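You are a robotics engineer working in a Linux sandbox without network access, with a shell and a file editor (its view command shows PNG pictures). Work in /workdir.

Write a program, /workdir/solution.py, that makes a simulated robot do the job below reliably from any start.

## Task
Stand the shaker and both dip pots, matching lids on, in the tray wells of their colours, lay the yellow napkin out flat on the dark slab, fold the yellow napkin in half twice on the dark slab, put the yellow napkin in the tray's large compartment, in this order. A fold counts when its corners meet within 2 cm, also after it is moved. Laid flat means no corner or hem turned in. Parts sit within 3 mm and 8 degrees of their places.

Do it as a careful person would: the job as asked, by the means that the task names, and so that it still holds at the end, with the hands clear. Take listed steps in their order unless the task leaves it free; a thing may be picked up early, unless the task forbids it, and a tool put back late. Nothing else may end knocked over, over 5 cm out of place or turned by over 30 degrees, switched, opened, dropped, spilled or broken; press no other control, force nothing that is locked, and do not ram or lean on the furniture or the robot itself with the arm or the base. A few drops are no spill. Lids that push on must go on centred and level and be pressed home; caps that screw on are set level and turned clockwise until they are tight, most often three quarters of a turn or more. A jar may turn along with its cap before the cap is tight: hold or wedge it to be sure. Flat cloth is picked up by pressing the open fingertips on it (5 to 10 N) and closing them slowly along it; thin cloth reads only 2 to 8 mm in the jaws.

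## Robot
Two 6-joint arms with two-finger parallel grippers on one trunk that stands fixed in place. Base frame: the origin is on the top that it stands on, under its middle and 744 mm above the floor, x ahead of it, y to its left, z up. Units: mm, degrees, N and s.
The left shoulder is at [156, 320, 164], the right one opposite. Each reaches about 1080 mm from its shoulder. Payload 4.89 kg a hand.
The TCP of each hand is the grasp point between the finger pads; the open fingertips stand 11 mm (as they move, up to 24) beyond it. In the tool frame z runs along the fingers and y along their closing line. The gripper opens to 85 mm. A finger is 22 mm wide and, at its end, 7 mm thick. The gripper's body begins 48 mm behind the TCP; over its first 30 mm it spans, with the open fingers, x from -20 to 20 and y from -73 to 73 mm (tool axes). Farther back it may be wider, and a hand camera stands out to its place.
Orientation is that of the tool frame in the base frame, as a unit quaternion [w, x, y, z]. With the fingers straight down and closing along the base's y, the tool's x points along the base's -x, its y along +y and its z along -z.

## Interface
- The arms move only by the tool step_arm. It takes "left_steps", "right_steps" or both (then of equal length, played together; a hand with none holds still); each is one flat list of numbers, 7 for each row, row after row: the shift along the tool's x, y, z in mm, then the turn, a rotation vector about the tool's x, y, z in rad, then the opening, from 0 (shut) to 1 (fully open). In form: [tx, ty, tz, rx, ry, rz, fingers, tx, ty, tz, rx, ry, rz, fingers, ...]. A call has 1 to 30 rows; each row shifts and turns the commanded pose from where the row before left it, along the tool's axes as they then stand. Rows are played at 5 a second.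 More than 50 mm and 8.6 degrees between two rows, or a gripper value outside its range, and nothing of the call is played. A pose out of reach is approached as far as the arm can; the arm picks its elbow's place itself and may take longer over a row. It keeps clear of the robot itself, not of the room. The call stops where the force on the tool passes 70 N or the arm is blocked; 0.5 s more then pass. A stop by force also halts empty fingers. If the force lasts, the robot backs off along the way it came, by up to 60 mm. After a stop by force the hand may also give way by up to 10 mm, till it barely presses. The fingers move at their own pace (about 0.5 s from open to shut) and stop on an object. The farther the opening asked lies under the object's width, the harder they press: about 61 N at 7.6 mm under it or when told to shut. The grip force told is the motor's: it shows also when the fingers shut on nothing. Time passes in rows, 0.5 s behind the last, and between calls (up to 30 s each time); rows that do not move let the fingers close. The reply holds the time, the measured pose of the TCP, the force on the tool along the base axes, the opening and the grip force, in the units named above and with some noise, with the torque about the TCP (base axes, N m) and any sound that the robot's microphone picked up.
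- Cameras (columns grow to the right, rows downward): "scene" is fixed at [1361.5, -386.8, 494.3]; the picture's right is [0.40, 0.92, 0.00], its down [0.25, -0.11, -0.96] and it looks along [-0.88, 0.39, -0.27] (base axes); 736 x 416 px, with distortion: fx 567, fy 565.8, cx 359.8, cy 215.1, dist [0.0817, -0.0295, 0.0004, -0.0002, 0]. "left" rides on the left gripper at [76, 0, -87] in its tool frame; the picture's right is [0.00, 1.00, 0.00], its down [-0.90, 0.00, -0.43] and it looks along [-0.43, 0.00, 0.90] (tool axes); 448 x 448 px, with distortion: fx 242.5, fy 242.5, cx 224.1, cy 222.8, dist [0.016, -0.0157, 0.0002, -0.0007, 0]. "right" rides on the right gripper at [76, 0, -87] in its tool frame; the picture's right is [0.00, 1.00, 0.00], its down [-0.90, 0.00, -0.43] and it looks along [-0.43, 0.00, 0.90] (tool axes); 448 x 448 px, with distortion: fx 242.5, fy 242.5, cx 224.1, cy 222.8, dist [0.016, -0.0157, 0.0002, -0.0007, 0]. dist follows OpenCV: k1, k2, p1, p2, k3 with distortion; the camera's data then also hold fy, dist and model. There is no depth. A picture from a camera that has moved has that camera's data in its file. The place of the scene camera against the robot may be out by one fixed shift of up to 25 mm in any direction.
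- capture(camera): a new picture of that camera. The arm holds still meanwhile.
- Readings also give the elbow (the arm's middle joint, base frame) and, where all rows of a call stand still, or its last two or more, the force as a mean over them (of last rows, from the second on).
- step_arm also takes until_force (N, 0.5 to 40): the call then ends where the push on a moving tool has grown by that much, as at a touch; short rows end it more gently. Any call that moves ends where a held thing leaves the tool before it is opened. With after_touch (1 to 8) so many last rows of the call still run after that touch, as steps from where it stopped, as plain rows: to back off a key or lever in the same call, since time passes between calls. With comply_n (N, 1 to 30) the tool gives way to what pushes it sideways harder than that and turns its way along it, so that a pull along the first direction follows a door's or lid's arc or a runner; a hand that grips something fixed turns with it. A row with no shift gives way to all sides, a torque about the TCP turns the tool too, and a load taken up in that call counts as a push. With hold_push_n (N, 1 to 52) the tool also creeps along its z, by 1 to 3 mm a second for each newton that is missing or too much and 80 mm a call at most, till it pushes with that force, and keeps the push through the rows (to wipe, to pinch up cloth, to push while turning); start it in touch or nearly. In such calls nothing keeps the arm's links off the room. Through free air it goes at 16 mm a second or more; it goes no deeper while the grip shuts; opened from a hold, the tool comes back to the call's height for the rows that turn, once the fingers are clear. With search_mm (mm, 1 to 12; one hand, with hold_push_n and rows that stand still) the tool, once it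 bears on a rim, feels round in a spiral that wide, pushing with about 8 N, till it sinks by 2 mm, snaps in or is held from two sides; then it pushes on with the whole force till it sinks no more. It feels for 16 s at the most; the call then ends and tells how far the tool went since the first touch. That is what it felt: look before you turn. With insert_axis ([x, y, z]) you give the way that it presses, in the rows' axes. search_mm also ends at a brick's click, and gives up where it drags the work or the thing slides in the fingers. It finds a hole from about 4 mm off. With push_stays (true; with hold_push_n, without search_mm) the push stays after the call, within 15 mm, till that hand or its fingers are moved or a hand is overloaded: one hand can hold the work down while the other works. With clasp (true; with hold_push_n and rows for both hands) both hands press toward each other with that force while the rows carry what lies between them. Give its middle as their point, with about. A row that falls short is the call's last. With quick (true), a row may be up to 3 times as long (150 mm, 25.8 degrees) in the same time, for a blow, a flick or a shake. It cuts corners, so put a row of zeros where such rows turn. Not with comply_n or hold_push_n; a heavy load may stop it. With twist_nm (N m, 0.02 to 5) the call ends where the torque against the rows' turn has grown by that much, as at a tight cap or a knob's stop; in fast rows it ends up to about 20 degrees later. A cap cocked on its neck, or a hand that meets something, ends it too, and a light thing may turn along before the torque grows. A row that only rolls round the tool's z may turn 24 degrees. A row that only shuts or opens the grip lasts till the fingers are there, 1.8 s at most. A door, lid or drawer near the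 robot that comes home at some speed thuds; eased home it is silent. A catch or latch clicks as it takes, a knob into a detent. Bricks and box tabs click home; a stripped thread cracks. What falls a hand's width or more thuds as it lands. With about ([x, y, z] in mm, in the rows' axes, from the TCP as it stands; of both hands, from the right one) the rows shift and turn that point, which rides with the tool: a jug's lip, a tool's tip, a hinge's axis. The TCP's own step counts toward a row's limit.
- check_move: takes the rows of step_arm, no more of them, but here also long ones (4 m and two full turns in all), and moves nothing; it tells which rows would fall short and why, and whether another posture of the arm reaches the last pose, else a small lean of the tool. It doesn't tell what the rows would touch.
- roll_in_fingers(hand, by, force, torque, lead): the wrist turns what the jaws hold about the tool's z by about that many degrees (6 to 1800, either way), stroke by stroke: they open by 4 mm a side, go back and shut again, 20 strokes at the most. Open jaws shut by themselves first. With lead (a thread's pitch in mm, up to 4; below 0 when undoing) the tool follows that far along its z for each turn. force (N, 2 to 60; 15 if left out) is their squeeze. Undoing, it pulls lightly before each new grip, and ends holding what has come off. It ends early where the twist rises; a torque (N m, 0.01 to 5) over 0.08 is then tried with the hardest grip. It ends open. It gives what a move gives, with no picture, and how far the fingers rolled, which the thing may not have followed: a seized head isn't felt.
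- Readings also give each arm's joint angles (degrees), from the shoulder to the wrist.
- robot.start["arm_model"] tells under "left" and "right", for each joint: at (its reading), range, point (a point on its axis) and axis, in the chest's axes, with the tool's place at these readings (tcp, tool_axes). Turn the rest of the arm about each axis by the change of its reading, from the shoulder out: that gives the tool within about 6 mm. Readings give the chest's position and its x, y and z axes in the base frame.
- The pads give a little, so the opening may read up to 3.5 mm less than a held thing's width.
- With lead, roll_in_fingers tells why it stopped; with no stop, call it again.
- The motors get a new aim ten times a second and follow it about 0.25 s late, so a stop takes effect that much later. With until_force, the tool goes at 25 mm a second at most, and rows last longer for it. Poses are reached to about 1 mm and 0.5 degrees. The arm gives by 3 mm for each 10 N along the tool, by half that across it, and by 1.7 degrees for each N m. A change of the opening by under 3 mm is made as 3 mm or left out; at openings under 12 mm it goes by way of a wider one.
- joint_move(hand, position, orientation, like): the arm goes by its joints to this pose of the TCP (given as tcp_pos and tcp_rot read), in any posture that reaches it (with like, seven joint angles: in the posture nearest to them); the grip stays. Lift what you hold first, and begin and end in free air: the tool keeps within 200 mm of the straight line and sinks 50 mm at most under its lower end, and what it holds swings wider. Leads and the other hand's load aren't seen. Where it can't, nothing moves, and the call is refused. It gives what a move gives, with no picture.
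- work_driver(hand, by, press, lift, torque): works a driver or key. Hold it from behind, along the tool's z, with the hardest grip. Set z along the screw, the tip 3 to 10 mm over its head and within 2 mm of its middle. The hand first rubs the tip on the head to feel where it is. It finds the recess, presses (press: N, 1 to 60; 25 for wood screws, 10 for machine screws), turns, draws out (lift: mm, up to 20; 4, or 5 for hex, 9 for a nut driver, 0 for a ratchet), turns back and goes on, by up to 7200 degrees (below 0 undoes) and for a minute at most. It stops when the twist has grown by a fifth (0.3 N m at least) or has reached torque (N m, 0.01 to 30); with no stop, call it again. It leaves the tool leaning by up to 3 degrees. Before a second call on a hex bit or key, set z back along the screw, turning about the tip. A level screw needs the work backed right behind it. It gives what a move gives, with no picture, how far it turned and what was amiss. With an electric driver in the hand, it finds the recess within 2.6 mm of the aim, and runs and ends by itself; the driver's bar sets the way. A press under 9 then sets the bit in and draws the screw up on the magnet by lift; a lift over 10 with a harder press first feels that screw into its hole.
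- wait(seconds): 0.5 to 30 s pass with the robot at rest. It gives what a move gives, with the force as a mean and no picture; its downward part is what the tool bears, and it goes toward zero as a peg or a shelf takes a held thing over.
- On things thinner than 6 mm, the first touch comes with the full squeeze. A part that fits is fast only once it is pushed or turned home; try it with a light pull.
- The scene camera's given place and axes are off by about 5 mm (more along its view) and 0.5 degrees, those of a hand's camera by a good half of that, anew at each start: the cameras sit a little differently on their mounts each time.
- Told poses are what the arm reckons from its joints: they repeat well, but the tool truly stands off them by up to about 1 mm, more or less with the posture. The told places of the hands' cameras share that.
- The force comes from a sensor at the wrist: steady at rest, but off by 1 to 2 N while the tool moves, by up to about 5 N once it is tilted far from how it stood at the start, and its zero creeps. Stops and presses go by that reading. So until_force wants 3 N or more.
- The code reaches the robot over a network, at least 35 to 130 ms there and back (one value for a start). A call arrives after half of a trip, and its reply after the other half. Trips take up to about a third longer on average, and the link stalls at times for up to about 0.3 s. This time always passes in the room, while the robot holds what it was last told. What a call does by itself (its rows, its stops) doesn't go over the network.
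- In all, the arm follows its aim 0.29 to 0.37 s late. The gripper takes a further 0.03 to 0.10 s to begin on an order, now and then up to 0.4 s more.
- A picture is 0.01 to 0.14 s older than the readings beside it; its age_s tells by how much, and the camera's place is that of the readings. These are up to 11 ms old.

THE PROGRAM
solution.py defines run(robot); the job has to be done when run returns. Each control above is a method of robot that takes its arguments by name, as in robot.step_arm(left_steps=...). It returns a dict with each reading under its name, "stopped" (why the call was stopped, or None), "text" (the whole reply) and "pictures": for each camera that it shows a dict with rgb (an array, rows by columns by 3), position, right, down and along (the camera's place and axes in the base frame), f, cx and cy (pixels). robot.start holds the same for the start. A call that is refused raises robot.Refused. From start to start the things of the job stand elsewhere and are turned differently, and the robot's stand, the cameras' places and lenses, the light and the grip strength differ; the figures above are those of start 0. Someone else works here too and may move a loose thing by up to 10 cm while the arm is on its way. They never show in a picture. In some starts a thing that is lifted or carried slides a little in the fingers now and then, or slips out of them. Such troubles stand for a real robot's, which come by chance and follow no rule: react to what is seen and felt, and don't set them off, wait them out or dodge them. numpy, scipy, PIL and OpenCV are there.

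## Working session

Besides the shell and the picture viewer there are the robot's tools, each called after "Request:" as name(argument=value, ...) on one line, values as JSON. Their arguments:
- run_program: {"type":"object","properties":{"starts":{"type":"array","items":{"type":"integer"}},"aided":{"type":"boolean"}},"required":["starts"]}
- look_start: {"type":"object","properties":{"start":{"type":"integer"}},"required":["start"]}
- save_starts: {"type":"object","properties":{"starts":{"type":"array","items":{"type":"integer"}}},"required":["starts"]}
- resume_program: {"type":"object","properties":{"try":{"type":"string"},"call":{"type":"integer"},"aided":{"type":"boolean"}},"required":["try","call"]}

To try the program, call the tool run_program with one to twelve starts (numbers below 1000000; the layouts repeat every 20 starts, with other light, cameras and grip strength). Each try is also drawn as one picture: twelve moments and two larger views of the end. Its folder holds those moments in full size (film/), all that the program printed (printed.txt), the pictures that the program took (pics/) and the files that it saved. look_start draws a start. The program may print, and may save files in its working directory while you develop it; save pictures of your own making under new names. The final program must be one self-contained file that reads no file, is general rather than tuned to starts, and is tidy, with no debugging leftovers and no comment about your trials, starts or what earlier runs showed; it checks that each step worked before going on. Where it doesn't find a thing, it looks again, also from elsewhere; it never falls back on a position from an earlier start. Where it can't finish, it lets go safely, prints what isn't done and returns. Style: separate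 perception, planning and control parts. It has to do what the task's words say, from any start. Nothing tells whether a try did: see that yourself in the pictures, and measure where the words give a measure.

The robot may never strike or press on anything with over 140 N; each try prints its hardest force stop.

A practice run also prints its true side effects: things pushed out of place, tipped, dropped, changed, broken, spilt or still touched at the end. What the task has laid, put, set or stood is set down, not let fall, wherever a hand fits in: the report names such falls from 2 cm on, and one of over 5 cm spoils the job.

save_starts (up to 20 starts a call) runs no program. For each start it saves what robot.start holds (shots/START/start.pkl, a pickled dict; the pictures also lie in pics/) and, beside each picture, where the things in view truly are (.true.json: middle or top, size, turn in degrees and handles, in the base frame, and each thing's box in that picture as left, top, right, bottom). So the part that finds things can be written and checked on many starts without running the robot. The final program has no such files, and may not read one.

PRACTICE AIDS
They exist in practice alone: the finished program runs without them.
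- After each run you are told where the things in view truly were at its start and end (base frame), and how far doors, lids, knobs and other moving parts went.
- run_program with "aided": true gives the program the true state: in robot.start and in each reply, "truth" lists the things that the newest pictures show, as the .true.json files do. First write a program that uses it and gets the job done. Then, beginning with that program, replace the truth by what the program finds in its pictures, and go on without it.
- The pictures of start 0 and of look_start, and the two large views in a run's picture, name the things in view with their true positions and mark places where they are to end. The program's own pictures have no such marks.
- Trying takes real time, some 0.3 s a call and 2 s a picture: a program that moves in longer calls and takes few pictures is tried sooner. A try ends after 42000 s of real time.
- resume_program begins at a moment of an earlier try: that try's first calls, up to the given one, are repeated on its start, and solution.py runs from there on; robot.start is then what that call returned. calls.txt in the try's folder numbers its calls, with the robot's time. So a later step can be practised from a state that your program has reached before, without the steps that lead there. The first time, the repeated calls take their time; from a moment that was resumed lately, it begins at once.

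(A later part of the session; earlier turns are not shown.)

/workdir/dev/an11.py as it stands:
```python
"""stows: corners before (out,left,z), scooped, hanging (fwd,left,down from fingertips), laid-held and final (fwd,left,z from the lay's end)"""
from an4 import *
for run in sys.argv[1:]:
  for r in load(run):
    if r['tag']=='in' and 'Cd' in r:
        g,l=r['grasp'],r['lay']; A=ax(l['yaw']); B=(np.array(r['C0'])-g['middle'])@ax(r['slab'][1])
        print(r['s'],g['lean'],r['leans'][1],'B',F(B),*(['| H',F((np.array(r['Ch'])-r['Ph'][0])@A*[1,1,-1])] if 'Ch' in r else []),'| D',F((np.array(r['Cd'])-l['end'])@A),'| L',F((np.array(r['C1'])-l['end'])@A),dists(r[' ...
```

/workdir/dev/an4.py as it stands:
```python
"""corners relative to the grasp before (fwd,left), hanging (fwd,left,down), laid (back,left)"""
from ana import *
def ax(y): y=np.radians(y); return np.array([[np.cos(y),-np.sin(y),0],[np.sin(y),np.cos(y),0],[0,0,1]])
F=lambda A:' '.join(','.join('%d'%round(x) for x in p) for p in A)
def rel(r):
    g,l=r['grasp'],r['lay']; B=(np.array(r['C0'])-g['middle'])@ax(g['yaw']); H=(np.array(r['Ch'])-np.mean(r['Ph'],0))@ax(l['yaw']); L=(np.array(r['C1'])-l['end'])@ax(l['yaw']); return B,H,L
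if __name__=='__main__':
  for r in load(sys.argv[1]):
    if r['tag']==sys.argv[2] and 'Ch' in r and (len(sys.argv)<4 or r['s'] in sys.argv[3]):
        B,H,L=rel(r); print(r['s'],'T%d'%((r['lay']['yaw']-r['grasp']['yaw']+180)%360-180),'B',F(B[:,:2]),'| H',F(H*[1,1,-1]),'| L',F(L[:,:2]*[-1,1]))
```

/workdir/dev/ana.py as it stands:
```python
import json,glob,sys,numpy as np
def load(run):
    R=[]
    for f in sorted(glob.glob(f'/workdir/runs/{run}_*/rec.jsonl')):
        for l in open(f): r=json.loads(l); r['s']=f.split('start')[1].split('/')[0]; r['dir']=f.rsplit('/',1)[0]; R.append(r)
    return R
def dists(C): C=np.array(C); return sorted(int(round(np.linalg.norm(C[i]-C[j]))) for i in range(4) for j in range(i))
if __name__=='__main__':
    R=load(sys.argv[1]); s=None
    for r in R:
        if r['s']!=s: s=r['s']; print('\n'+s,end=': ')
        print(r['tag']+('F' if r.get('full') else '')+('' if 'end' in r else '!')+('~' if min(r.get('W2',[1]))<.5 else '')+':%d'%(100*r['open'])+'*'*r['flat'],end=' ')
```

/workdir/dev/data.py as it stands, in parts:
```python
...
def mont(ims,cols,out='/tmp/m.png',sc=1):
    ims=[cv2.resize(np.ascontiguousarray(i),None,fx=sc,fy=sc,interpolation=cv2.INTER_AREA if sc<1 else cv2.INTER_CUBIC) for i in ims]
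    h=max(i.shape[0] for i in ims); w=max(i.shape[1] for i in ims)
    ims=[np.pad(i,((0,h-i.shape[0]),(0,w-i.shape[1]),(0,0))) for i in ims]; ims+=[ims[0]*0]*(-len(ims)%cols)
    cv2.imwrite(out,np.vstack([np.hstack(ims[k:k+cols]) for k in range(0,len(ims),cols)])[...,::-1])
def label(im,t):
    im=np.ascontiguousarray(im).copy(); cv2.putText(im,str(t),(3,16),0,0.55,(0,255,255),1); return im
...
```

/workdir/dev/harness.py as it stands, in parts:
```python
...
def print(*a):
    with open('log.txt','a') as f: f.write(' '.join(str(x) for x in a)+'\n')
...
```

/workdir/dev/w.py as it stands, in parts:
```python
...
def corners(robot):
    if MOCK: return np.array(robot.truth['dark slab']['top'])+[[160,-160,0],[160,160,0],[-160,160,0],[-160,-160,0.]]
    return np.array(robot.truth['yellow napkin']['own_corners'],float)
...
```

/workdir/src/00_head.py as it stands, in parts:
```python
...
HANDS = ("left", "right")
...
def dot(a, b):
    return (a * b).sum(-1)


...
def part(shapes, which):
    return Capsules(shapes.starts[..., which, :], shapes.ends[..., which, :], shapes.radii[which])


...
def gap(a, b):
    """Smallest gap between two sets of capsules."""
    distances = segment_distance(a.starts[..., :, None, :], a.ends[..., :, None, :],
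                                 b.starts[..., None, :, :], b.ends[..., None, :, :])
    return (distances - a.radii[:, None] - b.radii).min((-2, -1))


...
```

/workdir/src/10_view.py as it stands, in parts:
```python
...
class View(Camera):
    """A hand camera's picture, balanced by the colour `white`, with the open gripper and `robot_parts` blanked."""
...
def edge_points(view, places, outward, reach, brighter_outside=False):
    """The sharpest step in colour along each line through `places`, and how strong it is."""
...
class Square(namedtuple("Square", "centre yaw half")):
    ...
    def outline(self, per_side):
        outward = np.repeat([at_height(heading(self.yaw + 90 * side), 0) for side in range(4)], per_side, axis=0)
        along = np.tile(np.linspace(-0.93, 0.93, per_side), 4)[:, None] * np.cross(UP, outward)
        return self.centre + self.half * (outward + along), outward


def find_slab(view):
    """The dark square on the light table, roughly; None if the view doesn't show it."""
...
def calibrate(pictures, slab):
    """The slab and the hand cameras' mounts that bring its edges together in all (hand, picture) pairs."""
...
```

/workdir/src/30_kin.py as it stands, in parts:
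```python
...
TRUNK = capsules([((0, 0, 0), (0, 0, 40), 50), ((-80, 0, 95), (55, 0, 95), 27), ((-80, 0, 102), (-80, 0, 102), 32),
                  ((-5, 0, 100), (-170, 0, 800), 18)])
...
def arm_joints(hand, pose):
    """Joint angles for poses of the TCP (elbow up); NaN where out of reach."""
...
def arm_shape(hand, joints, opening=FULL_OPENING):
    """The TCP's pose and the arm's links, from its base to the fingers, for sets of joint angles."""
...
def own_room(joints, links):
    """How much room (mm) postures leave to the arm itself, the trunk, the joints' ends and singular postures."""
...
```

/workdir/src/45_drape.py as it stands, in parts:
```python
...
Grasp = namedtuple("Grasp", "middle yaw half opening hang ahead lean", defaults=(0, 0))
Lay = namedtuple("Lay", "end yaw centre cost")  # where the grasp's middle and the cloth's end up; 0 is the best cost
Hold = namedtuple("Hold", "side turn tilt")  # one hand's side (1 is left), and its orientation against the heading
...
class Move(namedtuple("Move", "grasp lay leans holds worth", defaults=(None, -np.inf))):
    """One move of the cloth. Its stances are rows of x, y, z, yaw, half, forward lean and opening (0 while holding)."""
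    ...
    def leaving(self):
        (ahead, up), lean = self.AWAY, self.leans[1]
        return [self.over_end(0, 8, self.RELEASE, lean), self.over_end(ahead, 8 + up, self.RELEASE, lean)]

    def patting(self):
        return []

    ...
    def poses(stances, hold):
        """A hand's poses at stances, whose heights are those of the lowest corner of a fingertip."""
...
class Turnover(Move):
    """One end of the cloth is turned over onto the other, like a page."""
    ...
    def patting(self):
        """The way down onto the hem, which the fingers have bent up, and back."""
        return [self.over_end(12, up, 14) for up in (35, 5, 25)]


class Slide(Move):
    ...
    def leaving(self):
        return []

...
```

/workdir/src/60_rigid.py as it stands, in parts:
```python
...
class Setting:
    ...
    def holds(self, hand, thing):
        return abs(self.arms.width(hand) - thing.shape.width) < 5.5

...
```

```bash
cd /workdir && cat dev/hg.py dev/naps2.py dev/naps.py; cd dev; python3 an11.py 035 | grep -E "^(1824|1846|1870|1893|1917)" | cut -d'|' -f1,2 | sed 's/B.*|//' ; cd ..; python3 dev/naps2.py 035 0.5 '^in' 0:30 '1824|1846|1893|1870'
```

```text
"""python3 dev/hg.py RUN tagre [startre]: scene crops of the hanging cloth and whole wrist pictures"""
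from naps import *
a=sys.argv+[None]*2; ims=[]
for d in sorted(glob.glob('runs/%s_*'%a[1])):
    if a[3] and not re.search(a[3],d.split('start')[1]): continue
    for n,tag in re.findall(r'^tag (\d+) (\S+)',open(d+'/log.txt').read(),re.M):
        if not re.search(a[2],tag): continue
        c=pickle.load(open(d+'/cap%03d.pk'%int(n),'rb')); im=np.asarray(c['pic']['rgb'])
        if c['cam']=='scene': u,v=Camera(c['pic']).pixels(np.array(c['truth']['yellow napkin']['centre'])); im=cv2.getRectSubPix(im,(150,150),(u,v))
        ims.append(label(cv2.resize(im,(280,280),interpolation=cv2.INTER_CUBIC),d.split('start')[1][-3:]+' '+tag+' '+c['cam'][0]))
mont(ims,6)
"""python3 dev/naps2.py RUN scale tagregex a:b [startregex]"""
import itertools
from naps import *
a=sys.argv+[None]; sc=float(a[2]); ims=[]; lo,hi=map(int,a[4].split(':'))
for d in sorted(glob.glob('runs/%s_*'%a[1])):
    if a[5] and not re.search(a[5],d.split('start')[1]): continue
    ims+=[label(shot(s,c,v,sc),d.split('start')[1][-3:]+' '+c['tag']+' %d'%(100*c['truth']['yellow napkin']['lies_open'])) for s,c,v in itertools.islice(tagged(d,a[3]),lo,hi)]
mont(ims,int(1700//ims[0].shape[1]))
"""python3 dev/naps.py RUN [scale] [tag regex] [starts]: rectified pictures of the tagged captures -> /tmp/m.png"""
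from t_meas import *
def tagged(d,pat='.'):
    s,C,view=state(d,G)
    for c in C:
        if c['tag'] and re.search(pat,c['tag']): yield s,c,view(c)
def shot(s,c,v,sc,half=None):
    T=c['truth']['yellow napkin']; half=half or (230 if c['tag'][0]=='s' else 190 if c['tag'][:2]=='f1' else 135); step=half/230/sc
    grid=level_grid(s.centre if half==230 else T['centre'],half,step,s.centre[2]+3+6*(c['tag']=='in')); im=np.nan_to_num(v.colours(grid)); im=(im*215/np.percentile(im[...,0],97)).clip(0,255).astype(np.uint8)
    for k,p in enumerate(T['own_corners']): cv2.circle(im,tuple(int(round(x/step)) for x in (np.array(p)[:2]-grid[0,0,:2])[::-1]),2,[(255,0,0),(0,0,255),(0,255,0),(255,0,255)][k],-1)
    return im
if __name__=='__main__':
    a=sys.argv+[None]*4; sc=float(a[2] or .3); ims=[]
    for d in sorted(glob.glob('runs/%s_*'%a[1])):
        if a[4] and not re.search(a[4],d.split('start')[1]): continue
        ims+=[label(shot(s,c,v,sc),d.split('start')[1][-3:]+' '+c['tag']) for s,c,v in tagged(d,a[3] or '.')]
    mont(ims,int(1700//ims[0].shape[1]))
1824 -55 35  H 7,-46,-17 12,-43,-21 -2,-39,-20 0,-33,-24 
1846 55 35  H 9,47,-15 -12,47,-19 -13,47,-11 -11,44,-18 
1846 -55 35  H -6,-34,-19 -4,-41,-12 1,-39,-3 2,-40,-9 
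1870 -55 35  H -5,42,-16 -9,48,-20 3,34,-26 4,40,-22 
1870 55 35  H -3,53,-6 -6,48,-15 2,40,-20 0,50,-10 
1870 -55 35  H 3,-41,-3 4,-39,-12 -3,-27,-20 -2,-37,-11 
1870 55 35  H -4,-59,-10 10,-56,-18 -10,-44,-24 -9,-54,-14 
1870 -55 35  H -4,51,-11 -8,46,-20 2,39,-23 1,49,-14 
1893 55 35  H 2,42,-22 2,49,-14 -6,45,-15 4,42,-13 
1893 -55 35  H 3,-39,-22 8,-49,-8 12,-44,-8 -1,-41,-12 
1893 55 35  H -1,-35,-25 -3,-44,-14 3,-38,-13 -5,-37,-14 
1917 -55 35  H 2,-50,-5 10,-40,-20 -3,-42,-16 -1,-39,-16 
1917 55 35  H 1,-42,-5 3,-34,-18 -1,-35,-16 1,-33,-14 
1917 -55 35  H -1,35,-9 -7,34,-19 1,27,-17 1,27,-14 
1917 55 35  H -4,47,-1 -8,43,-11 2,40,-9 1,39,-6 
1917 55 20  H -3,50,-5 -6,45,-12 5,44,-14 3,43,-11 
```

View /tmp/m.png

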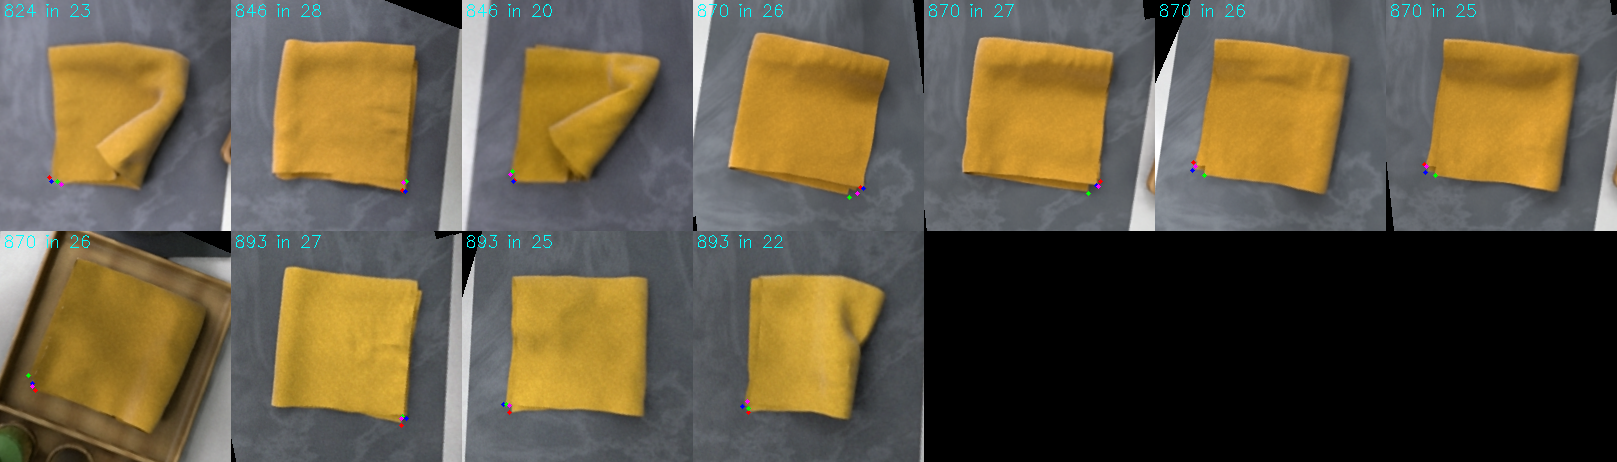

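```bash
cd /workdir/dev && cat > an12.py <<'E'
"""both folds in the slab frame (out, toward-open-side/left): f1: flap-fixed per side; f2: 4 corners relative to their mean, bottom layer first"""
from an4 import *
for run in sys.argv[1:]:
  R=load(run)
  for r in R:
    if r['tag']=='f1' and 'Cd' in r:
        g=r['grasp']; A=ax(g['yaw']); B,D,L=[(np.array(r[k])-g['middle'])@A for k in('C0','Cd','C1')]; o=np.argsort(B[:,0]); m,f=[x[np.argsort(B[x,1])] for x in (o[:2],o[2:])]
        out=[r['s'],'f1',r['leans'][1],'c',m,f,'B',F(B[m][:,:2]),'len',F([B[f,0]-B[m,0]]),'fix',F((L-B)[f][:,:2]),'err',F(L[m]-L[f])]
        for q in R:
            if q['s']==r['s'] and q['tag']=='f2' and 'Cr' in q and q['t']>r['t'] and q['judged']==3:
                g=q['grasp']; A=ax(g['yaw']); B,L=[(np.array(q[k])-g['middle'])@A for k in('C0','C1')]; sg=np.array([1,np.sign(B[:,1].mean()),1]); B*=sg; L*=sg
                i=int(B[m[1],0]>B[m[0],0]); order=[f[i],m[i],m[1-i],f[1-i]]
                out+=['| f2',q['leans'][1],F(L[order]-L.mean(0)),dists(L)[-1]]; break
        print(*out)
E
python3 an12.py 034 035
```

```text
1441 f1 25 c [2 1] [3 0] B -20,-152 -18,159 len 325,318 fix 4,2 0,0 err -7,5,4 -4,2,10 | f2 40 1,-1,-3 6,-4,2 -5,-1,0 -3,5,1 13
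1460 f1 -10 c [0 3] [1 2] B -17,-154 -28,156 len 315,326 fix 3,1 2,-2 err 1,6,11 7,-3,2
1488 f1 40 c [1 0] [2 3] B -24,-159 -22,158 len 323,319 fix 3,2 3,0 err 0,-1,5 1,-5,1 | f2 40 4,-2,-1 0,0,-1 1,-1,0 -6,3,2 12
1505 f1 0 c [2 3] [1 0] B -12,-155 -18,167 len 319,324 fix -3,-2 2,-1 err -8,9,-2 -14,7,1 | f2 25 -2,7,-2 4,-7,-1 -4,-4,1 2,4,1 16
1532 f1 25 c [2 3] [1 0] B -17,-152 -9,163 len 316,321 fix 4,1 0,1 err -51,12,-2 -9,-8,11 | f2 40 18,36,-3 14,29,3 -44,-94,-2 12,29,3 144
1547 f1 40 c [0 3] [1 2] B -21,-161 -22,157 len 323,322 fix 2,0 1,-2 err -3,-2,0 8,19,1 | f2 10 5,2,-4 7,0,-4 4,3,-3 -15,-5,11 26
1576 f1 0 c [1 0] [2 3] B -23,-158 -22,158 len 325,323 fix 4,2 5,0 err 10,5,6 9,-7,1
1582 f1 25 c [0 3] [1 2] B -18,-162 -26,155 len 324,325 fix -1,0 2,-2 err -9,1,1 -7,-5,1 | f2 10 -2,6,-2 -8,-1,-2 6,-6,0 4,1,4 15
1619 f1 25 c [0 3] [1 2] B -18,-163 -28,157 len 325,327 fix 0,0 1,-2 err -7,-3,1 4,-4,0 | f2 40 5,1,-1 8,-5,-1 -5,3,1 -7,1,2 16
1629 f1 25 c [2 1] [3 0] B -21,-157 -15,164 len 326,318 fix -1,0 2,0 err -3,8,0 0,-1,9 | f2 40 3,-3,-2 8,-3,0 -6,1,0 -4,5,0 15
1716 f1 25 c [1 0] [2 3] B -19,-158 -19,155 len 320,315 fix 0,0 4,0 err -8,-4,8 -1,-11,2 | f2 10 4,0,-3 -3,-4,-4 3,-1,0 -4,5,7 14
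1727 f1 40 c [0 3] [1 2] B -22,-162 -25,158 len 326,329 fix 3,1 1,0 err 2,3,0 1,-8,1 | f2 40 5,-1,-2 2,0,-2 -4,1,0 -3,1,2 9
1748 f1 25 c [1 0] [2 3] B -22,-156 -18,147 len 325,311 fix 5,6 -16,2 err 10,4,3 27,-16,0 | f2 40 9,-19,0 -9,8,0 4,5,0 -3,6,2 32
1763 f1 40 c [2 1] [3 0] B -22,-154 -22,164 len 326,318 fix 3,1 0,0 err -8,1,0 -2,1,10 | f2 40 4,0,-4 5,0,0 -3,-4,2 -6,4,2 13
1824 f1 40 c [0 3] [1 2] B -23,-162 -26,154 len 322,327 fix 3,1 3,-3 err -3,1,1 4,-7,0 | f2 40 -1,1,-2 -8,5,-2 6,-4,-1 3,-2,6 17
1846 f1 25 c [2 1] [3 0] B -21,-155 -17,161 len 326,316 fix 1,0 1,0 err -2,5,1 3,-1,9 | f2 40 1,0,-3 1,5,1 -1,-5,0 -1,0,1 10
1870 f1 40 c [0 3] [1 2] B -21,-155 -28,155 len 319,325 fix 4,0 3,-1 err -4,7,6 -2,-2,3 | f2 25 6,0,-4 0,-4,0 0,0,2 -6,4,2 14
1893 f1 40 c [1 0] [2 3] B -25,-156 -21,161 len 326,323 fix 2,2 0,0 err 8,5,7 8,-2,0 | f2 25 -3,-1,-2 -4,7,-1 3,-1,-1 3,-4,3 14
1917 f1 40 c [0 3] [1 2] B -21,-160 -27,152 len 320,325 fix 4,1 2,-1 err -14,-3,4 1,-8,1 | f2 40 1,3,-4 -5,4,-3 6,-8,0 -2,1,8 17
```

```bash
cd /workdir/dev && python3 - <<'E'
from an4 import *
for run in ('032','033','034','035'):
    R=load(run); seen={}
    for r in R: seen.setdefault(r['s'],(r['brink'],round(r['slab'][2],1)))
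    print(run,*['%s:%s/%s'%(int(s)%20,b and round(b),h) for s,(b,h) in seen.items()])
E
cat t_meas.py data.py t_edge.py; cd ..; grep -B6 -A3 "fell short" runs/035_start1748/log.txt runs/035_start1763/log.txt | cut -c20-200
```

```text
032 5:234/210.1 2:233/209.4 7:233/209.7 15:233/209.2 9:234/210.0 12:234/210.1 14:233/209.6 6:233/209.1 3:233/209.4 4:233/209.6 0:233/209.7 16:234/209.9
033 0:233/210.0 5:233/209.5 1:233/209.2 2:232/208.7 3:233/209.8 7:233/209.7 8:233/209.5 10:233/209.9 12:234/210.4 15:233/209.4 16:233/209.7 17:234/210.1
034 1:233/209.8 0:233/210.1 8:233/209.5 5:234/209.8 12:233/209.5 7:234/210.0 16:233/209.4 2:233/209.8 19:233/210.0 9:234/210.2 15:234/210.0 11:233/209.5
035 0:231/207.6 16:232/208.9 7:233/209.4 8:233/210.0 3:233/209.5 14:None/208.9 19:233/209.0 4:233/209.9 6:234/209.7 10:233/209.1 13:233/209.7 17:233/208.9
import sys; sys.path.insert(0,'dev')
from data import *
G=src(); globals().update({k:v for k,v in G.items() if k[0]!='_'})
N={'pepper shaker':('grey','shaker'),'salsa pot':('red','pot'),'guacamole pot':('green','pot'),'salsa pot lid':('red','lid'),'guacamole pot lid':('green','lid')}
def true_things(T):
    tr=T['bamboo tasting tray']; sc=tr['size'][1]/322; A=turn(UP,tr['yaw']); z=tr['foot_top_z'][0]
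    out=[Thing(*k,at_height(T[n]['centre'],T[n]['foot_top_z'][0]),sc) for n,k in N.items() if n in T]
    out+=[Thing(c,'well',at_height(tr['centre']+A@[k*74.5,114.4,0]*sc,z),sc) for c,k in(('grey',0),('red',-1),('green',1))]
    return [t for t in out if not any(span(t.foot,o.foot)<10 and o.foot[2]>t.foot[2] for o in out)]
if __name__=='__main__':
  for d in sys.argv[1:]:
    s,C,view=state(d,G); T={}; print(d,s)
    for c in C:
        T.update(c['truth'])
        if 'bamboo tasting tray' not in T: continue
        cam=Camera(c['pic'])
        for t in true_things(T):
            px=cam.pixels(t.circle())
            if abs(px[0]-224)<12 and 150<px[1]<215 and np.linalg.norm(cam.origin-t.circle())<400:
                v=view(c); grid=level_grid(t.foot,59,1.2,t.circle()[2]); near=np.linalg.norm(grid-t.circle(),axis=-1)<14
                (ce,score),=peaks(circle_scores([v],grid,t.shape.radius,t.colour,[1.0])*near,grid,1,1); r=t.shape.radius; ce,share=centre_of_rings(v,ce,r)
                inner,rim=np.nan_to_num(v.colours(ce+r*np.array([0.7,0.93])[:,None,None]*spokes(36)).max(-1),nan=1.0)+1
                ray=ce-v.origin; u=unit(ray[:2]); e=(ce-t.circle())[:2]
                print(c['n'],c['cam'][0],*t.key,'obl %.2f sc %.2f sh %.2f r %.3f hol %.2f  e %.1f %.1f'%(np.hypot(*ray[:2])/-ray[2],score,share,r/t.shape.radius,np.median(inner/rim),e@u,e@left_of(u)),'' if measure_thing(v,t) else 'FAIL')
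import pickle,glob,re,numpy as np,cv2,sys,os
def caps(d):
    tags={int(m[1]):m[2] for m in re.finditer(r'^tag (\d+) (.*)$',open(d+'/log.txt').read(),re.M)}
    out=[]
    for f in sorted(glob.glob(d+'/cap*.pk')):
        c=pickle.load(open(f,'rb')); c['n']=int(f[-6:-3]); c['tag']=tags.get(c['n'],''); out.append(c)
    return out
def src():
    G={}; exec(compile(''.join(open(f).read() for f in sorted(glob.glob('/workdir/src/*.py'))),'src','exec'),G); return G
def mont(ims,cols,out='/tmp/m.png',sc=1):
    ims=[cv2.resize(np.ascontiguousarray(i),None,fx=sc,fy=sc,interpolation=cv2.INTER_AREA if sc<1 else cv2.INTER_CUBIC) for i in ims]
    h=max(i.shape[0] for i in ims); w=max(i.shape[1] for i in ims)
    ims=[np.pad(i,((0,h-i.shape[0]),(0,w-i.shape[1]),(0,0))) for i in ims]; ims+=[ims[0]*0]*(-len(ims)%cols)
    cv2.imwrite(out,np.vstack([np.hstack(ims[k:k+cols]) for k in range(0,len(ims),cols)])[...,::-1])
def label(im,t):
    im=np.ascontiguousarray(im).copy(); cv2.putText(im,str(t),(3,16),0,0.55,(0,255,255),1); return im
if __name__=='__main__':
    C=caps(sys.argv[1]); sel=eval(sys.argv[4]) if len(sys.argv)>4 else range(999)
    mont([label(c['pic']['rgb'],'%d %s %s'%(c['n'],c['cam'][0],c['tag'])) for c in C if c['n'] in sel],int(sys.argv[2]),sc=float(sys.argv[3]))
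def views(d,G,cal=None):
    cal=cal or pickle.load(open('/workdir/dev/cal.pk','rb'))[d]; s=G['Square'](*cal[:3]); m=cal[3]; C=caps(d); T={}
    W={h:G['table_white']([G['View'](c['pic'],m[h]) for c in C if c['cam']==h and c['tag']=='cal'],s) for h in m}
    for c in C:
        T.update(c['truth']); h=c['cam']; p=c['pic']
        if 'left_joint angles' in c['read']:
            L={k:G['arm_shape'](k,np.delete(c['read'][k+'_joint angles'],2))[1] for k in m}; parts=[G['part'](L[h],G['ARM']),L[G['OTHER'][h]]]
        else:
            R=np.stack([p['right'],p['down'],p['along']],-1)@np.array([[0,1,0],[-.9026,0,-.4305],[-.4305,0,.9026]])
            parts=[G['part'](G['arm_shape'](h,G['arm_joints'](h,G['Pose'](p['position']-R@[76,0,-87],R)))[1],G['ARM'])]
        c['v']=G['View'](p,m[h],W[h],G['joined'](*parts,G['TRUNK']))
    return s,C,T
def state(d,G):
    """slab, mounts, whites of a run (from eyes.pk or recomputed), and the caps with views"""
    C=caps(d)
    if os.path.exists(d+'/eyes.pk'): s,m,W=pickle.load(open(d+'/eyes.pk','rb')); s=G['Square'](*s)
    else:
        P=[(c['cam'],c['pic']) for c in C[1:9]]; s,m=G['calibrate'](P,G['find_slab'](G['View'](C[0]['pic'])))
        W={h:G['table_white']([G['View'](p,m[h]) for k,p in P if k==h],s) for h in m}; pickle.dump((tuple(s),m,W),open(d+'/eyes.pk','wb'))
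    def view(c):
        h=c['cam']; L={k:G['arm_shape'](k,np.delete(c['read'][k+'_joint angles'],2))[1] for k in m}
        return G['View'](c['pic'],m[h],W[h],G['joined'](G['part'](L[h],G['ARM']),L[G['OTHER'][h]],G['TRUNK']))
    return s,C,view
from naps import *
ims=[]
for d in sorted(glob.glob('runs/02[789]_*')):
    s,C,view=state(d,G); slab=s; rim,out=[p[:40] for p in slab.outline(40)]; R=[]
    for c in C[:9]:
        if c['cam']=='scene': continue
        v=view(c); p,st=edge_points(v,rim+55*out,out,45); u=((p-rim)@out[0])[st>0.15]
        if len(u)>10: R.append((np.median(u),(v.origin-slab.centre)@out[0]))
    print(d[-3:],'%.1f'%slab.half,' '.join('%.1f@%d'%r for r in R))
log.txt-  #547 t1029.4 step L [194.4, 81.5, 46.3] F[-1.0, -0.2, 3.0] w14.3 g0 R [199.5, -49.5, 47.3] F[2.0, -1.3, 3.4] w14.0 g0  
log.txt-  #548 t1030.4 wait L [194.4, 81.4, 46.3] F[-1.1, 0.0, 3.1] w14.3 g0 R [199.6, -49.6, 47.2] F[1.8, -1.2, 3.4] w14.0 g0  
log.txt-  #549 t1031.4 step L [194.3, 81.5, 46.3] F[-1.0, -0.1, 3.0] w14.3 g0 R [203.2, -50.0, 46.4] F[1.6, -0.7, 3.1] w14.0 g0  
log.txt-  #550 t1032.4 wait L [194.3, 81.5, 46.3] F[-1.0, 0.0, 3.0] w14.3 g0 R [203.1, -49.9, 46.4] F[1.7, -0.9, 3.2] w14.0 g0  
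log.txt-  #551 t1033.3 step L [194.4, 81.5, 46.3] F[-1.1, 0.1, 2.9] w14.3 g0 R [205.9, -49.4, 46.2] F[1.8, -0.7, 3.0] w14.0 g0  
log.txt-  #552 t1034.4 wait L [194.3, 81.5, 46.3] F[-1.0, 0.0, 2.7] w14.3 g0 R [206.0, -49.3, 46.2] F[1.6, -0.6, 2.8] w14.0 g0  
log.txt:napkin: a move with the napkin fell short
log.txt-  #553 t1036.1 step L [194.4, 81.5, 46.3] F[-1.0, 0.0, 3.0] w34.3 g0 R [206.0, -49.3, 46.2] F[1.7, -0.7, 3.1] w34.0 g0  
log.txt-  #554 t1037.1 step L [194.4, 81.5, 46.2] F[-1.0, -0.1, 2.9] w34.3 g0 R [205.6, -49.9, 81.6] F[1.5, -0.8, 2.5] w34.0 g0  
log.txt-  #555 t1038.1 wait L [194.4, 81.5, 46.3] F[-1.0, -0.2, 3.0] w34.3 g0 R [205.7, -49.8, 81.8] F[1.6, -0.8, 2.4] w34.0 g0  

log.txt-  #384 t742.2 step L [220.9, 32.0, 48.5] F[0.1, -1.3, 1.9] w13.9 g0 R [200.9, -93.4, 47.8] F[1.7, 1.7, 1.0] w14.4 g0  
log.txt-  #385 t743.3 wait L [220.8, 31.9, 48.6] F[0.0, -1.1, 1.9] w13.9 g0 R [200.9, -93.4, 47.8] F[1.5, 1.5, 0.9] w14.4 g0  
log.txt-  #386 t744.2 step L [224.2, 31.3, 48.6] F[0.4, -1.3, 1.7] w13.9 g0 R [200.9, -93.4, 47.8] F[1.5, 1.7, 1.0] w14.4 g0  
log.txt-  #387 t745.2 wait L [224.2, 31.3, 48.5] F[0.4, -1.1, 1.7] w13.9 g0 R [200.9, -93.4, 47.8] F[1.5, 1.5, 1.0] w14.4 g0  
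log.txt-  #388 t746.1 step L [226.9, 30.9, 49.5] F[0.7, -1.1, 1.2] w13.9 g0 R [200.9, -93.4, 47.8] F[1.6, 1.7, 1.0] w14.4 g0  
log.txt-  #389 t747.2 wait L [226.8, 31.0, 49.3] F[0.6, -1.1, 1.2] w13.9 g0 R [200.9, -93.3, 47.8] F[1.5, 1.5, 0.9] w14.4 g0  
log.txt:napkin: a move with the napkin fell short
log.txt-  #390 t748.5 step L [226.9, 31.0, 49.3] F[0.6, -1.2, 1.2] w34.0 g0 R [200.9, -93.4, 47.8] F[1.8, 1.6, 1.0] w34.4 g0  
log.txt-  #391 t750.6 step L [226.9, 31.3, 150.7] F[1.1, -1.2, 1.3] w34.0 g0 R [201.5, -92.5, 150.9] F[1.3, 1.2, 0.8] w34.4 g0  
log.txt-  #392 t753.2 step L [226.9, 31.3, 150.6] F[1.2, -1.2, 1.2] w85.2 g0 R [200.5, -92.3, 151.8] F[1.2, 1.1, 1.2] w85.2 g0  
```

```bash
cd /workdir && grep -A9 "wdf2" runs/035_start1748/log.txt | cut -c1-170; grep -A7 "wdf2" runs/035_start1763/log.txt | cut -c1-170; cd dev; python3 - <<'E'
from an4 import *
for r in load('035'):
    if r['tag']=='f2': print(r['s'],r['holds'],r['leans'],round(r['grasp']['half']))
    if r['s']=='1819' and r['tag']=='sm': A=ax(r['slab'][1]); print(F([(np.r_[r['box'][0],0]-r['slab'][0])@A]),np.round(r['box'][1:]),round(r['slab'][1]),F((np.array(r['C1'])-r['slab'][0])@A))
    if r['tag']=='s' and 'kind' not in r: print(r['s'],r['slab'],np.array(r['C1'])[1,2])
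E
cd ..; python3 - <<'E'
import sys; sys.path.insert(0,'dev'); from data import *
ims=[]
for s in (1680,1794):
    for n in range(2,10): c=pickle.load(open('runs/035_start%d/cap%03d.pk'%(s,n),'rb')); ims.append(label(c['pic']['rgb'],'%d %s'%(n,c['cam'])))
mont(ims,8,sc=.48)
E
```

```text
tag 112 wdf2
  #541 t1021.6 step L [228.0, 79.5, 37.2] F[-1.8, -0.6, 2.2] w30.5 g0 R [221.4, -51.1, 36.6] F[2.8, -2.3, 3.2] w30.0 g0  
  #542 t1023.1 step L [193.0, 82.1, 45.5] F[-1.4, -0.4, 2.4] w30.0 g0 R [185.6, -48.6, 44.9] F[3.7, -2.8, 3.8] w30.0 g0  
  #543 t1024.7 step L [194.0, 81.4, 46.0] F[-1.6, -0.1, 2.8] w27.3 g0 R [190.1, -49.1, 46.6] F[2.8, -2.0, 3.5] w27.3 g0  
  #544 t1025.8 wait L [194.0, 81.4, 46.0] F[-1.4, -0.2, 2.9] w27.3 g0 R [190.1, -49.1, 46.6] F[2.7, -2.0, 3.6] w27.3 g0  
  #545 t1027.4 step L [194.4, 81.4, 46.3] F[-0.9, 0.0, 2.8] w14.3 g0 R [195.2, -49.5, 46.9] F[2.7, -2.2, 3.5] w14.0 g0  
  #546 t1028.5 wait L [194.4, 81.4, 46.3] F[-0.9, -0.1, 2.7] w14.3 g0 R [195.1, -49.5, 46.8] F[2.5, -2.0, 3.7] w14.0 g0  
  #547 t1029.4 step L [194.4, 81.5, 46.3] F[-1.0, -0.2, 3.0] w14.3 g0 R [199.5, -49.5, 47.3] F[2.0, -1.3, 3.4] w14.0 g0  
  #548 t1030.4 wait L [194.4, 81.4, 46.3] F[-1.1, 0.0, 3.1] w14.3 g0 R [199.6, -49.6, 47.2] F[1.8, -1.2, 3.4] w14.0 g0  
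  #549 t1031.4 step L [194.3, 81.5, 46.3] F[-1.0, -0.1, 3.0] w14.3 g0 R [203.2, -50.0, 46.4] F[1.6, -0.7, 3.1] w14.0 g0  
tag 77 wdf2
  #378 t735.7 step L [237.0, 31.1, 38.6] F[0.1, -2.0, 3.4] w30.0 g0 R [234.0, -94.0, 38.6] F[1.8, 1.3, 0.8] w30.4 g0  
  #379 t737.2 step L [201.3, 32.0, 47.0] F[0.2, -2.2, 3.8] w30.0 g0 R [198.0, -93.6, 47.1] F[1.6, 1.4, 0.8] w30.4 g0  
  #380 t738.3 step L [212.1, 31.5, 50.5] F[0.2, -1.9, 2.3] w27.1 g0 R [200.9, -93.4, 47.9] F[1.5, 1.4, 1.0] w25.2 g0  
  #381 t739.4 wait L [212.3, 32.3, 50.1] F[0.2, -1.6, 2.4] w27.1 g0 R [200.9, -93.4, 47.8] F[1.5, 1.6, 0.9] w25.2 g0  
  #382 t740.3 step L [216.9, 31.6, 49.6] F[0.1, -1.5, 2.4] w13.9 g0 R [200.9, -93.4, 47.8] F[1.5, 1.6, 0.9] w14.4 g0  
  #383 t741.4 wait L [217.0, 31.5, 49.7] F[0.3, -1.5, 2.3] w13.9 g0 R [200.9, -93.4, 47.8] F[1.7, 1.6, 0.9] w14.4 g0  
  #384 t742.2 step L [220.9, 32.0, 48.5] F[0.1, -1.3, 1.9] w13.9 g0 R [200.9, -93.4, 47.8] F[1.7, 1.7, 1.0] w14.4 g0  
1680 [[222.9, 124.3, -4.5], -30.8753103534719, 207.57305362998352] -4.0
1716 [[261.1, -138.3, -2.8], -3.65531667736442, 208.93185502061942] -3.0
1716 {'right': [1, -90, 15], 'left': [-1, 90, -30]} [0, 10] 64
1727 [[324.9, -69.5, -8.5], 2.4048846745204107, 209.42292511882334] -7.0
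1727 {'right': [1, -90, -15], 'left': [-1, 90, -15]} [0, 40] 66
1748 [[297.4, 111.6, -4.3], -2.4886538463418915, 209.9761994569869] -4.0
1748 {'right': [1, -90, -15], 'left': [-1, 90, -15]} [0, 40] 69
1763 [[300.3, 54.5, -3.6], -3.1585681757124027, 209.48236671426613] -4.0
1763 {'right': [1, -90, -15], 'left': [-1, 90, -15]} [0, 40] 65
1794 [[331.7, 31.4, -0.5], -5.620999428587756, 208.9081005325765] 0.0
1819 [[306.5, -3.1, -10.0], -5.375490697871254, 208.95415204631053] -9.0
83,-33,10 [ -5. 327. 329.] -5 -77,129,1 -73,-195,1 244,-192,-15 248,134,-4
37,-31,10 [ -4. 333. 331.] -5 -128,131,1 -127,-195,1 200,-194,1 197,130,1
81,-30,10 [ -7. 323. 328.] -5 -72,138,1 -78,-187,1 239,-192,-15 252,127,-9
37,-30,10 [ -6. 332. 331.] -5 -123,138,1 -131,-188,1 194,-198,1 203,127,1
82,-32,10 [ -7. 322. 329.] -5 -72,136,1 -78,-189,1 239,-195,-15 251,126,-9
36,-31,10 [ -6. 333. 332.] -5 -122,137,1 -133,-188,1 192,-201,1 203,124,1
81,-35,10 [ -7. 323. 328.] -5 -72,132,1 -78,-193,1 238,-197,-15 250,123,-8
1824 [[306.9, 64.4, -4.6], -6.1432434251495325, 209.87466858310646] -4.0
1824 {'right': [1, -90, 0], 'left': [-1, -90, 30]} [0, 40] 66
1846 [[340.4, 88.2, -10.1], -5.964933881513358, 209.68085366387675] -9.0
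1846 {'right': [1, -90, -15], 'left': [-1, -90, 30]} [0, 40] 65
1870 [[267.8, 2.6, -3.7], -8.559165900302824, 209.13647359510233] -3.0
1870 {'right': [1, 90, 30], 'left': [-1, 90, 0]} [0, 25] 65
1893 [[302.0, 20.6, -1.8], -2.8705584452291437, 209.73541915912745] -1.0
1893 {'right': [1, -90, 0], 'left': [-1, -90, 30]} [0, 25] 66
1917 [[324.9, 116.3, 0.3], -2.851087562554096, 208.8816039807442] 0.0
1917 {'right': [1, -90, -15], 'left': [-1, 90, -15]} [0, 40] 64
```

View /tmp/m.png

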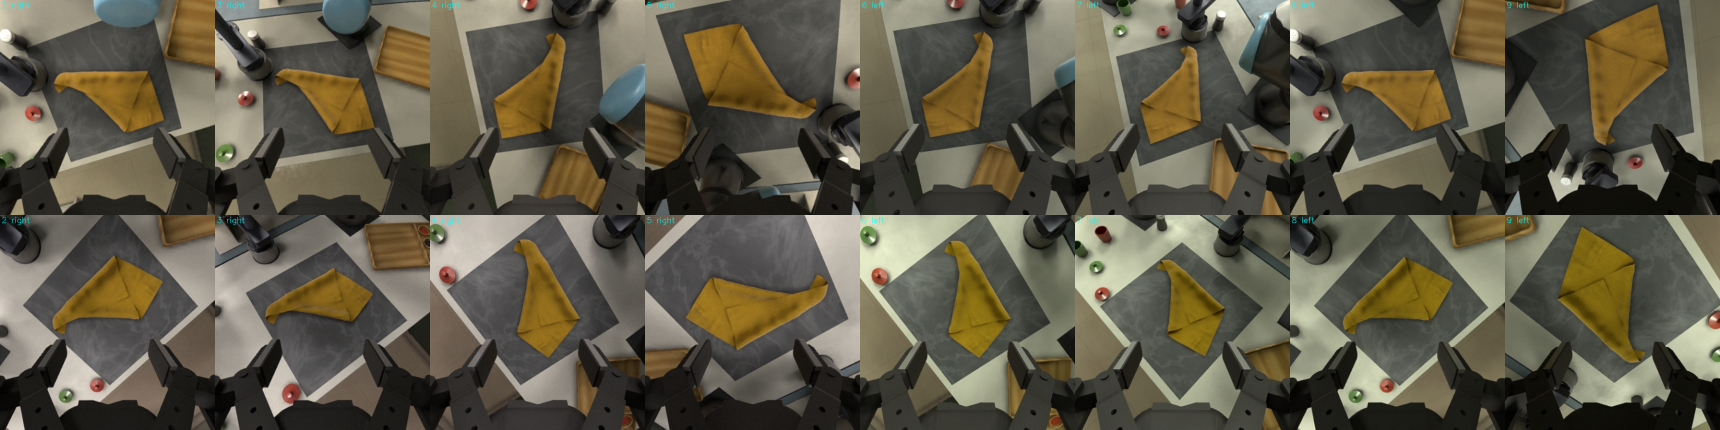

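```bash
cd /workdir && grep -B3 -m1 "passed its limit" runs/035_start1680/log.txt | cut -c1-200; cat > dev/t_cal2.py <<'E'
from t_meas import *
np.set_printoptions(precision=1,suppress=True,linewidth=200)
def first9(d): return [pickle.load(open(d+'/cap%03d.pk'%n,'rb')) for n in range(1,10)]
if __name__=='__main__':
  for d in sys.argv[1:]:
    C=first9(d); P=[(c['cam'],c['pic']) for c in C[1:]]; s0=find_slab(View(C[0]['pic'])); s,m=calibrate(P,s0); T=C[1]['truth'].get('dark slab')
    print(d,T and (T['top'],T['yaw']),'\n ',s0,'\n ',s,m); s2,m2=calibrate(P,s); print(' ',s2,m2)
    for h,p in P:
        v=View(p,m[h]); rim,out=s.outline(40); q,st=edge_points(v,rim,out,10,True); e=np.where(st>.1,dot(q-rim,out),np.nan).reshape(4,2,20)
        print('   ',h[0],*np.nanmedian(e,-1))
E
python3 dev/t_cal2.py runs/035_start1680 2>/dev/null
```

```text
  #380 t678.3 step L [529.3, 132.8, 155.5] F[0.3, -0.8, -1.3] w85.3 g0  
  #381 t680.5 step R [377.0, -121.0, 150.4] F[0.3, 0.4, -1.4] w84.8 g0  
  #383 t684.0 step L [490.0, 138.8, -8.3] F[1.1, -2.2, -0.3] w85.3 g0 R [353.9, -90.1, -11.3] F[-0.2, 3.2, 0.2] w84.8 g0  
  #384 t686.8 step L [489.2, 139.0, 9.1] F[1.4, -3.7, -3.8] w85.3 g2 R [354.0, -90.4, 26.9] F[-0.8, 2.5, 0.0] w84.8 g0 stopped in row 10 (left hand): the force on the tool passed its limit at 81 N (th
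runs/035_start1680 ([222.0, 125.0, -4.0], -122.0) 
  Square(centre=array([230., 130.,   0.]), yaw=-33, half=210.0) 
  Square(centre=array([222.9, 124.3,  -4.5]), yaw=np.float64(-30.923470544462692), half=np.float64(207.65890319530078)) {'left': array([ 2.8,  1.7,  6.1,  0.3, -0.2, -0.4]), 'right': array([-3.7, -0.7,  8.2,  0.4, -0.1, -0.6])}
  Square(centre=array([222.8, 124.3,  -4.5]), yaw=np.float64(-30.88966381450121), half=np.float64(207.63616825209547)) {'left': array([ 2.8,  1.7,  6.2,  0.3, -0.2, -0.5]), 'right': array([-3.6, -0.7,  8.3,  0.4, -0.1, -0.6])}
    r [-0.2 -0.2] [ 0.2 -0.2] [0.2 0.2] [0.2 0.2]
    r [-0.3 -0.3] [-0.3 -0.8] [ 0.1 -0.3] [0.6 1. ]
    r [-0.2 -0.2] [-0.2  0. ] [0.2 0.2] [0.2 0.2]
    r [ nan -0.9] [-0.2 -0.2] [0.1 0.1] [-0.2  0.1]
    l [0.3 0.3] [-0.1 -0.1] [-0.5 -0.5] [-0.5 -0.1]
    l [-0.2  0.3] [-0.2  0.3] [0.3 0.3] [0.3 0. ]
    l [0.3 0.3] [0.3 0.3] [-0.1 -0.1] [-0.1 -0.1]
    l [-0.1  0.2] [nan 0.2] [-0.5 -0.5] [-1.3 -1.1]
```

```bash
cd /workdir/dev && cat > t_x.py <<'E'
from t_drape import *
from ana import load
np.set_printoptions(linewidth=200,suppress=True)
for run in ('033','034','035'):
  for r in load(run):
    if r['tag']=='f2' and 'Cd' in r:
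        g=Grasp(**{k:np.array(v) if isinstance(v,list) else v for k,v in r['grasp'].items()}); l=Lay(**{k:np.array(v) if isinstance(v,list) else v for k,v in r['lay'].items()})
        m=Turnover(g,l,r['leans'],{h:Hold(*v) for h,v in r['holds'].items()}); st=np.array([*m.leaving(),*m.patting()])
        q={h:arm_joints(h,Move.poses(st,m.holds[h])) for h in HANDS}; L={h:arm_shape(h,q[h],st[:,6])[1] for h in HANDS}
        Gp=np.array([[gap(part(L['left'],np.s_[i:i+1]),part(L['right'],np.s_[j:j+1])) for j in range(14)] for i in range(14)])[...,1]
        A=Gp.copy(); A[8:,8:]=999; ij=np.unravel_index(A.argmin(),A.shape)
        print(r['s'],r['leans'][1],[(v[1],v[2]) for v in r['holds'].values()],'held',r.get('held'),'arm',round(A.min()),*ij,'hand',round(Gp[8:,8:].min()),'trunk',[round(gap(part(L[h],np.s_[2:12]),TRUNK)[1]) for h in HANDS],'own',[round(own_room(q[h],L[h])[1]) for h in HANDS],[round(q[h][1,4]) for h in HANDS])
E
python3 t_x.py; grep -c " wait " ../runs/035_start1727/log.txt;  grep -A6 "wdf2" ../runs/035_start1917/log.txt | cut -c1-170;  grep -A8 "#555 " ../runs/035_start1748/log.txt | cut -c1-170
```

```text
1200 -10 [(-90, -15), (90, -15)] held True arm 42 1 11 hand 23 trunk [188, 50] own [27, 36] [85, 83]
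1225 10 [(-90, -15), (90, -15)] held True arm 79 7 10 hand 25 trunk [173, 84] own [3, 70] [77, 92]
1241 40 [(-90, -15), (90, -15)] held True arm 80 7 10 hand 26 trunk [29, 24] own [15, 10] [118, 119]
1262 25 [(-90, -15), (90, -15)] held True arm 67 7 10 hand 13 trunk [35, 44] own [21, 16] [98, 109]
1283 40 [(-90, -15), (90, -15)] held True arm 72 7 10 hand 18 trunk [36, 43] own [22, 17] [114, 119]
1307 40 [(-90, -15), (90, -15)] held True arm 70 10 7 hand 16 trunk [58, 68] own [35, 17] [117, 111]
1372 40 [(90, 30), (90, 0)] held True arm 53 7 9 hand 16 trunk [63, 36] own [25, 22] [125, 103]
1372 40 [(90, 30), (90, 0)] held True arm 53 7 9 hand 16 trunk [61, 36] own [27, 21] [125, 103]
1395 40 [(-90, -15), (90, -15)] held True arm 72 10 7 hand 18 trunk [42, 37] own [19, 23] [119, 114]
1437 40 [(-90, -15), (90, -15)] held True arm 72 7 10 hand 18 trunk [75, 66] own [18, 34] [109, 117]
1441 40 [(-90, -15), (90, -15)] held True arm 69 7 10 hand 15 trunk [31, 25] own [17, 11] [116, 120]
1488 40 [(-90, -15), (90, -15)] held True arm 69 7 10 hand 15 trunk [42, 40] own [24, 26] [114, 119]
1505 25 [(-90, 0), (-90, 30)] held True arm 49 9 7 hand 13 trunk [74, 86] own [28, 34] [80, 112]
1532 40 [(90, 30), (90, 0)] held True arm 49 7 9 hand 12 trunk [59, 38] own [33, 18] [126, 100]
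1547 10 [(-90, -15), (90, -15)] held True arm 73 10 7 hand 19 trunk [112, 102] own [31, 55] [86, 85]
1582 10 [(-90, -15), (90, -15)] held True arm 70 7 10 hand 16 trunk [34, 64] own [20, 11] [86, 91]
1619 40 [(-90, -15), (90, -15)] held True arm 72 7 10 hand 18 trunk [47, 34] own [16, 20] [109, 123]
1629 40 [(-90, -15), (90, -15)] held True arm 72 7 10 hand 18 trunk [52, 46] own [21, 29] [110, 120]
1716 10 [(-90, 15), (90, -30)] held True arm 33 10 7 hand 13 trunk [68, 150] own [54, 7] [80, 108]
1727 40 [(-90, -15), (90, -15)] held True arm 73 10 7 hand 19 trunk [56, 62] own [31, 19] [116, 112]
1748 40 [(-90, -15), (90, -15)] held None arm 77 7 10 hand 23 trunk [42, 21] own [7, 7] [114, 121]
1763 40 [(-90, -15), (90, -15)] held None arm 71 7 10 hand 17 trunk [32, 49] own [18, 9] [116, 118]
1824 40 [(-90, 0), (-90, 30)] held True arm 48 9 7 hand 11 trunk [31, 41] own [10, 27] [95, 128]
1846 40 [(-90, -15), (-90, 30)] held True arm 81 9 7 hand 30 trunk [62, 76] own [11, 14] [92, 114]
1870 25 [(90, 30), (90, 0)] held True arm 46 7 9 hand 10 trunk [86, 22] own [2, 8] [107, 102]
1893 25 [(-90, 0), (-90, 30)] held True arm 49 9 7 hand 13 trunk [52, 96] own [38, 12] [88, 111]
1917 40 [(-90, -15), (90, -15)] held True arm 68 7 10 hand 14 trunk [69, 63] own [23, 32] [109, 118]
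9
tag 54 wdf2
  #273 t590.8 step L [271.9, 56.5, 41.8] F[-0.6, -0.3, -0.5] w30.0 g0 R [262.5, -63.7, 40.3] F[0.5, -1.2, -0.6] w30.0 g0  
  #274 t592.4 step L [236.3, 58.8, 50.2] F[-0.1, -0.4, -0.1] w30.0 g0 R [227.3, -60.7, 48.7] F[0.8, -1.5, -1.1] w30.0 g0  
  #275 t596.4 step L [274.4, 55.6, 51.2] F[-0.8, -0.1, 0.2] w14.0 g0 R [265.4, -63.8, 50.2] F[-0.2, 0.9, 0.7] w14.4 g0  
  #276 t598.2 step L [266.1, 57.2, 170.9] F[-0.8, 0.2, 0.4] w30.0 g0 R [256.5, -63.1, 169.1] F[0.2, 1.3, 1.1] w30.0 g0  
  #277 t599.8 step L [266.1, 57.1, 170.8] F[-0.6, 0.4, 0.3] w85.2 g0 R [256.7, -63.1, 169.1] F[0.5, 0.9, 0.9] w85.2 g0  
  #278 t602.5 step L [393.8, 191.8, 367.0] F[-0.6, -0.2, 0.0] w85.2 g0  
  #555 t1038.1 wait L [194.4, 81.5, 46.3] F[-1.0, -0.2, 3.0] w34.3 g0 R [205.7, -49.8, 81.8] F[1.6, -0.8, 2.4] w34.0 g0  
  #556 t1039.7 step L [194.4, 81.5, 46.3] F[-0.8, 0.0, 2.8] w85.3 g0 R [205.7, -49.8, 81.7] F[1.5, -0.7, 2.4] w85.3 g0  
  #557 t1040.6 step L [194.4, 81.5, 46.2] F[-1.0, -0.2, 2.8] w85.3 g0 R [205.6, -49.9, 104.1] F[1.6, -1.0, 2.7] w85.3 g0  
  #558 t1041.7 wait L [194.4, 81.5, 46.3] F[-1.2, -0.2, 2.9] w85.3 g0 R [205.6, -49.9, 104.0] F[1.2, -0.8, 2.6] w85.3 g0  
  #559 t1045.0 step L [391.1, 191.6, 367.6] F[0.0, -1.1, 0.1] w85.3 g0  
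  #560 t1048.2 step R [241.2, 29.6, 228.3] F[1.0, -0.2, 1.2] w85.3 g0  
  #561 cap113 right
tag 113 f2
> f2 open 0.26 top 27 D [6, 7, 13, 23, 27, 32] vis [165, 157, 164, 156] [8, 11, 0, 3] 160
```

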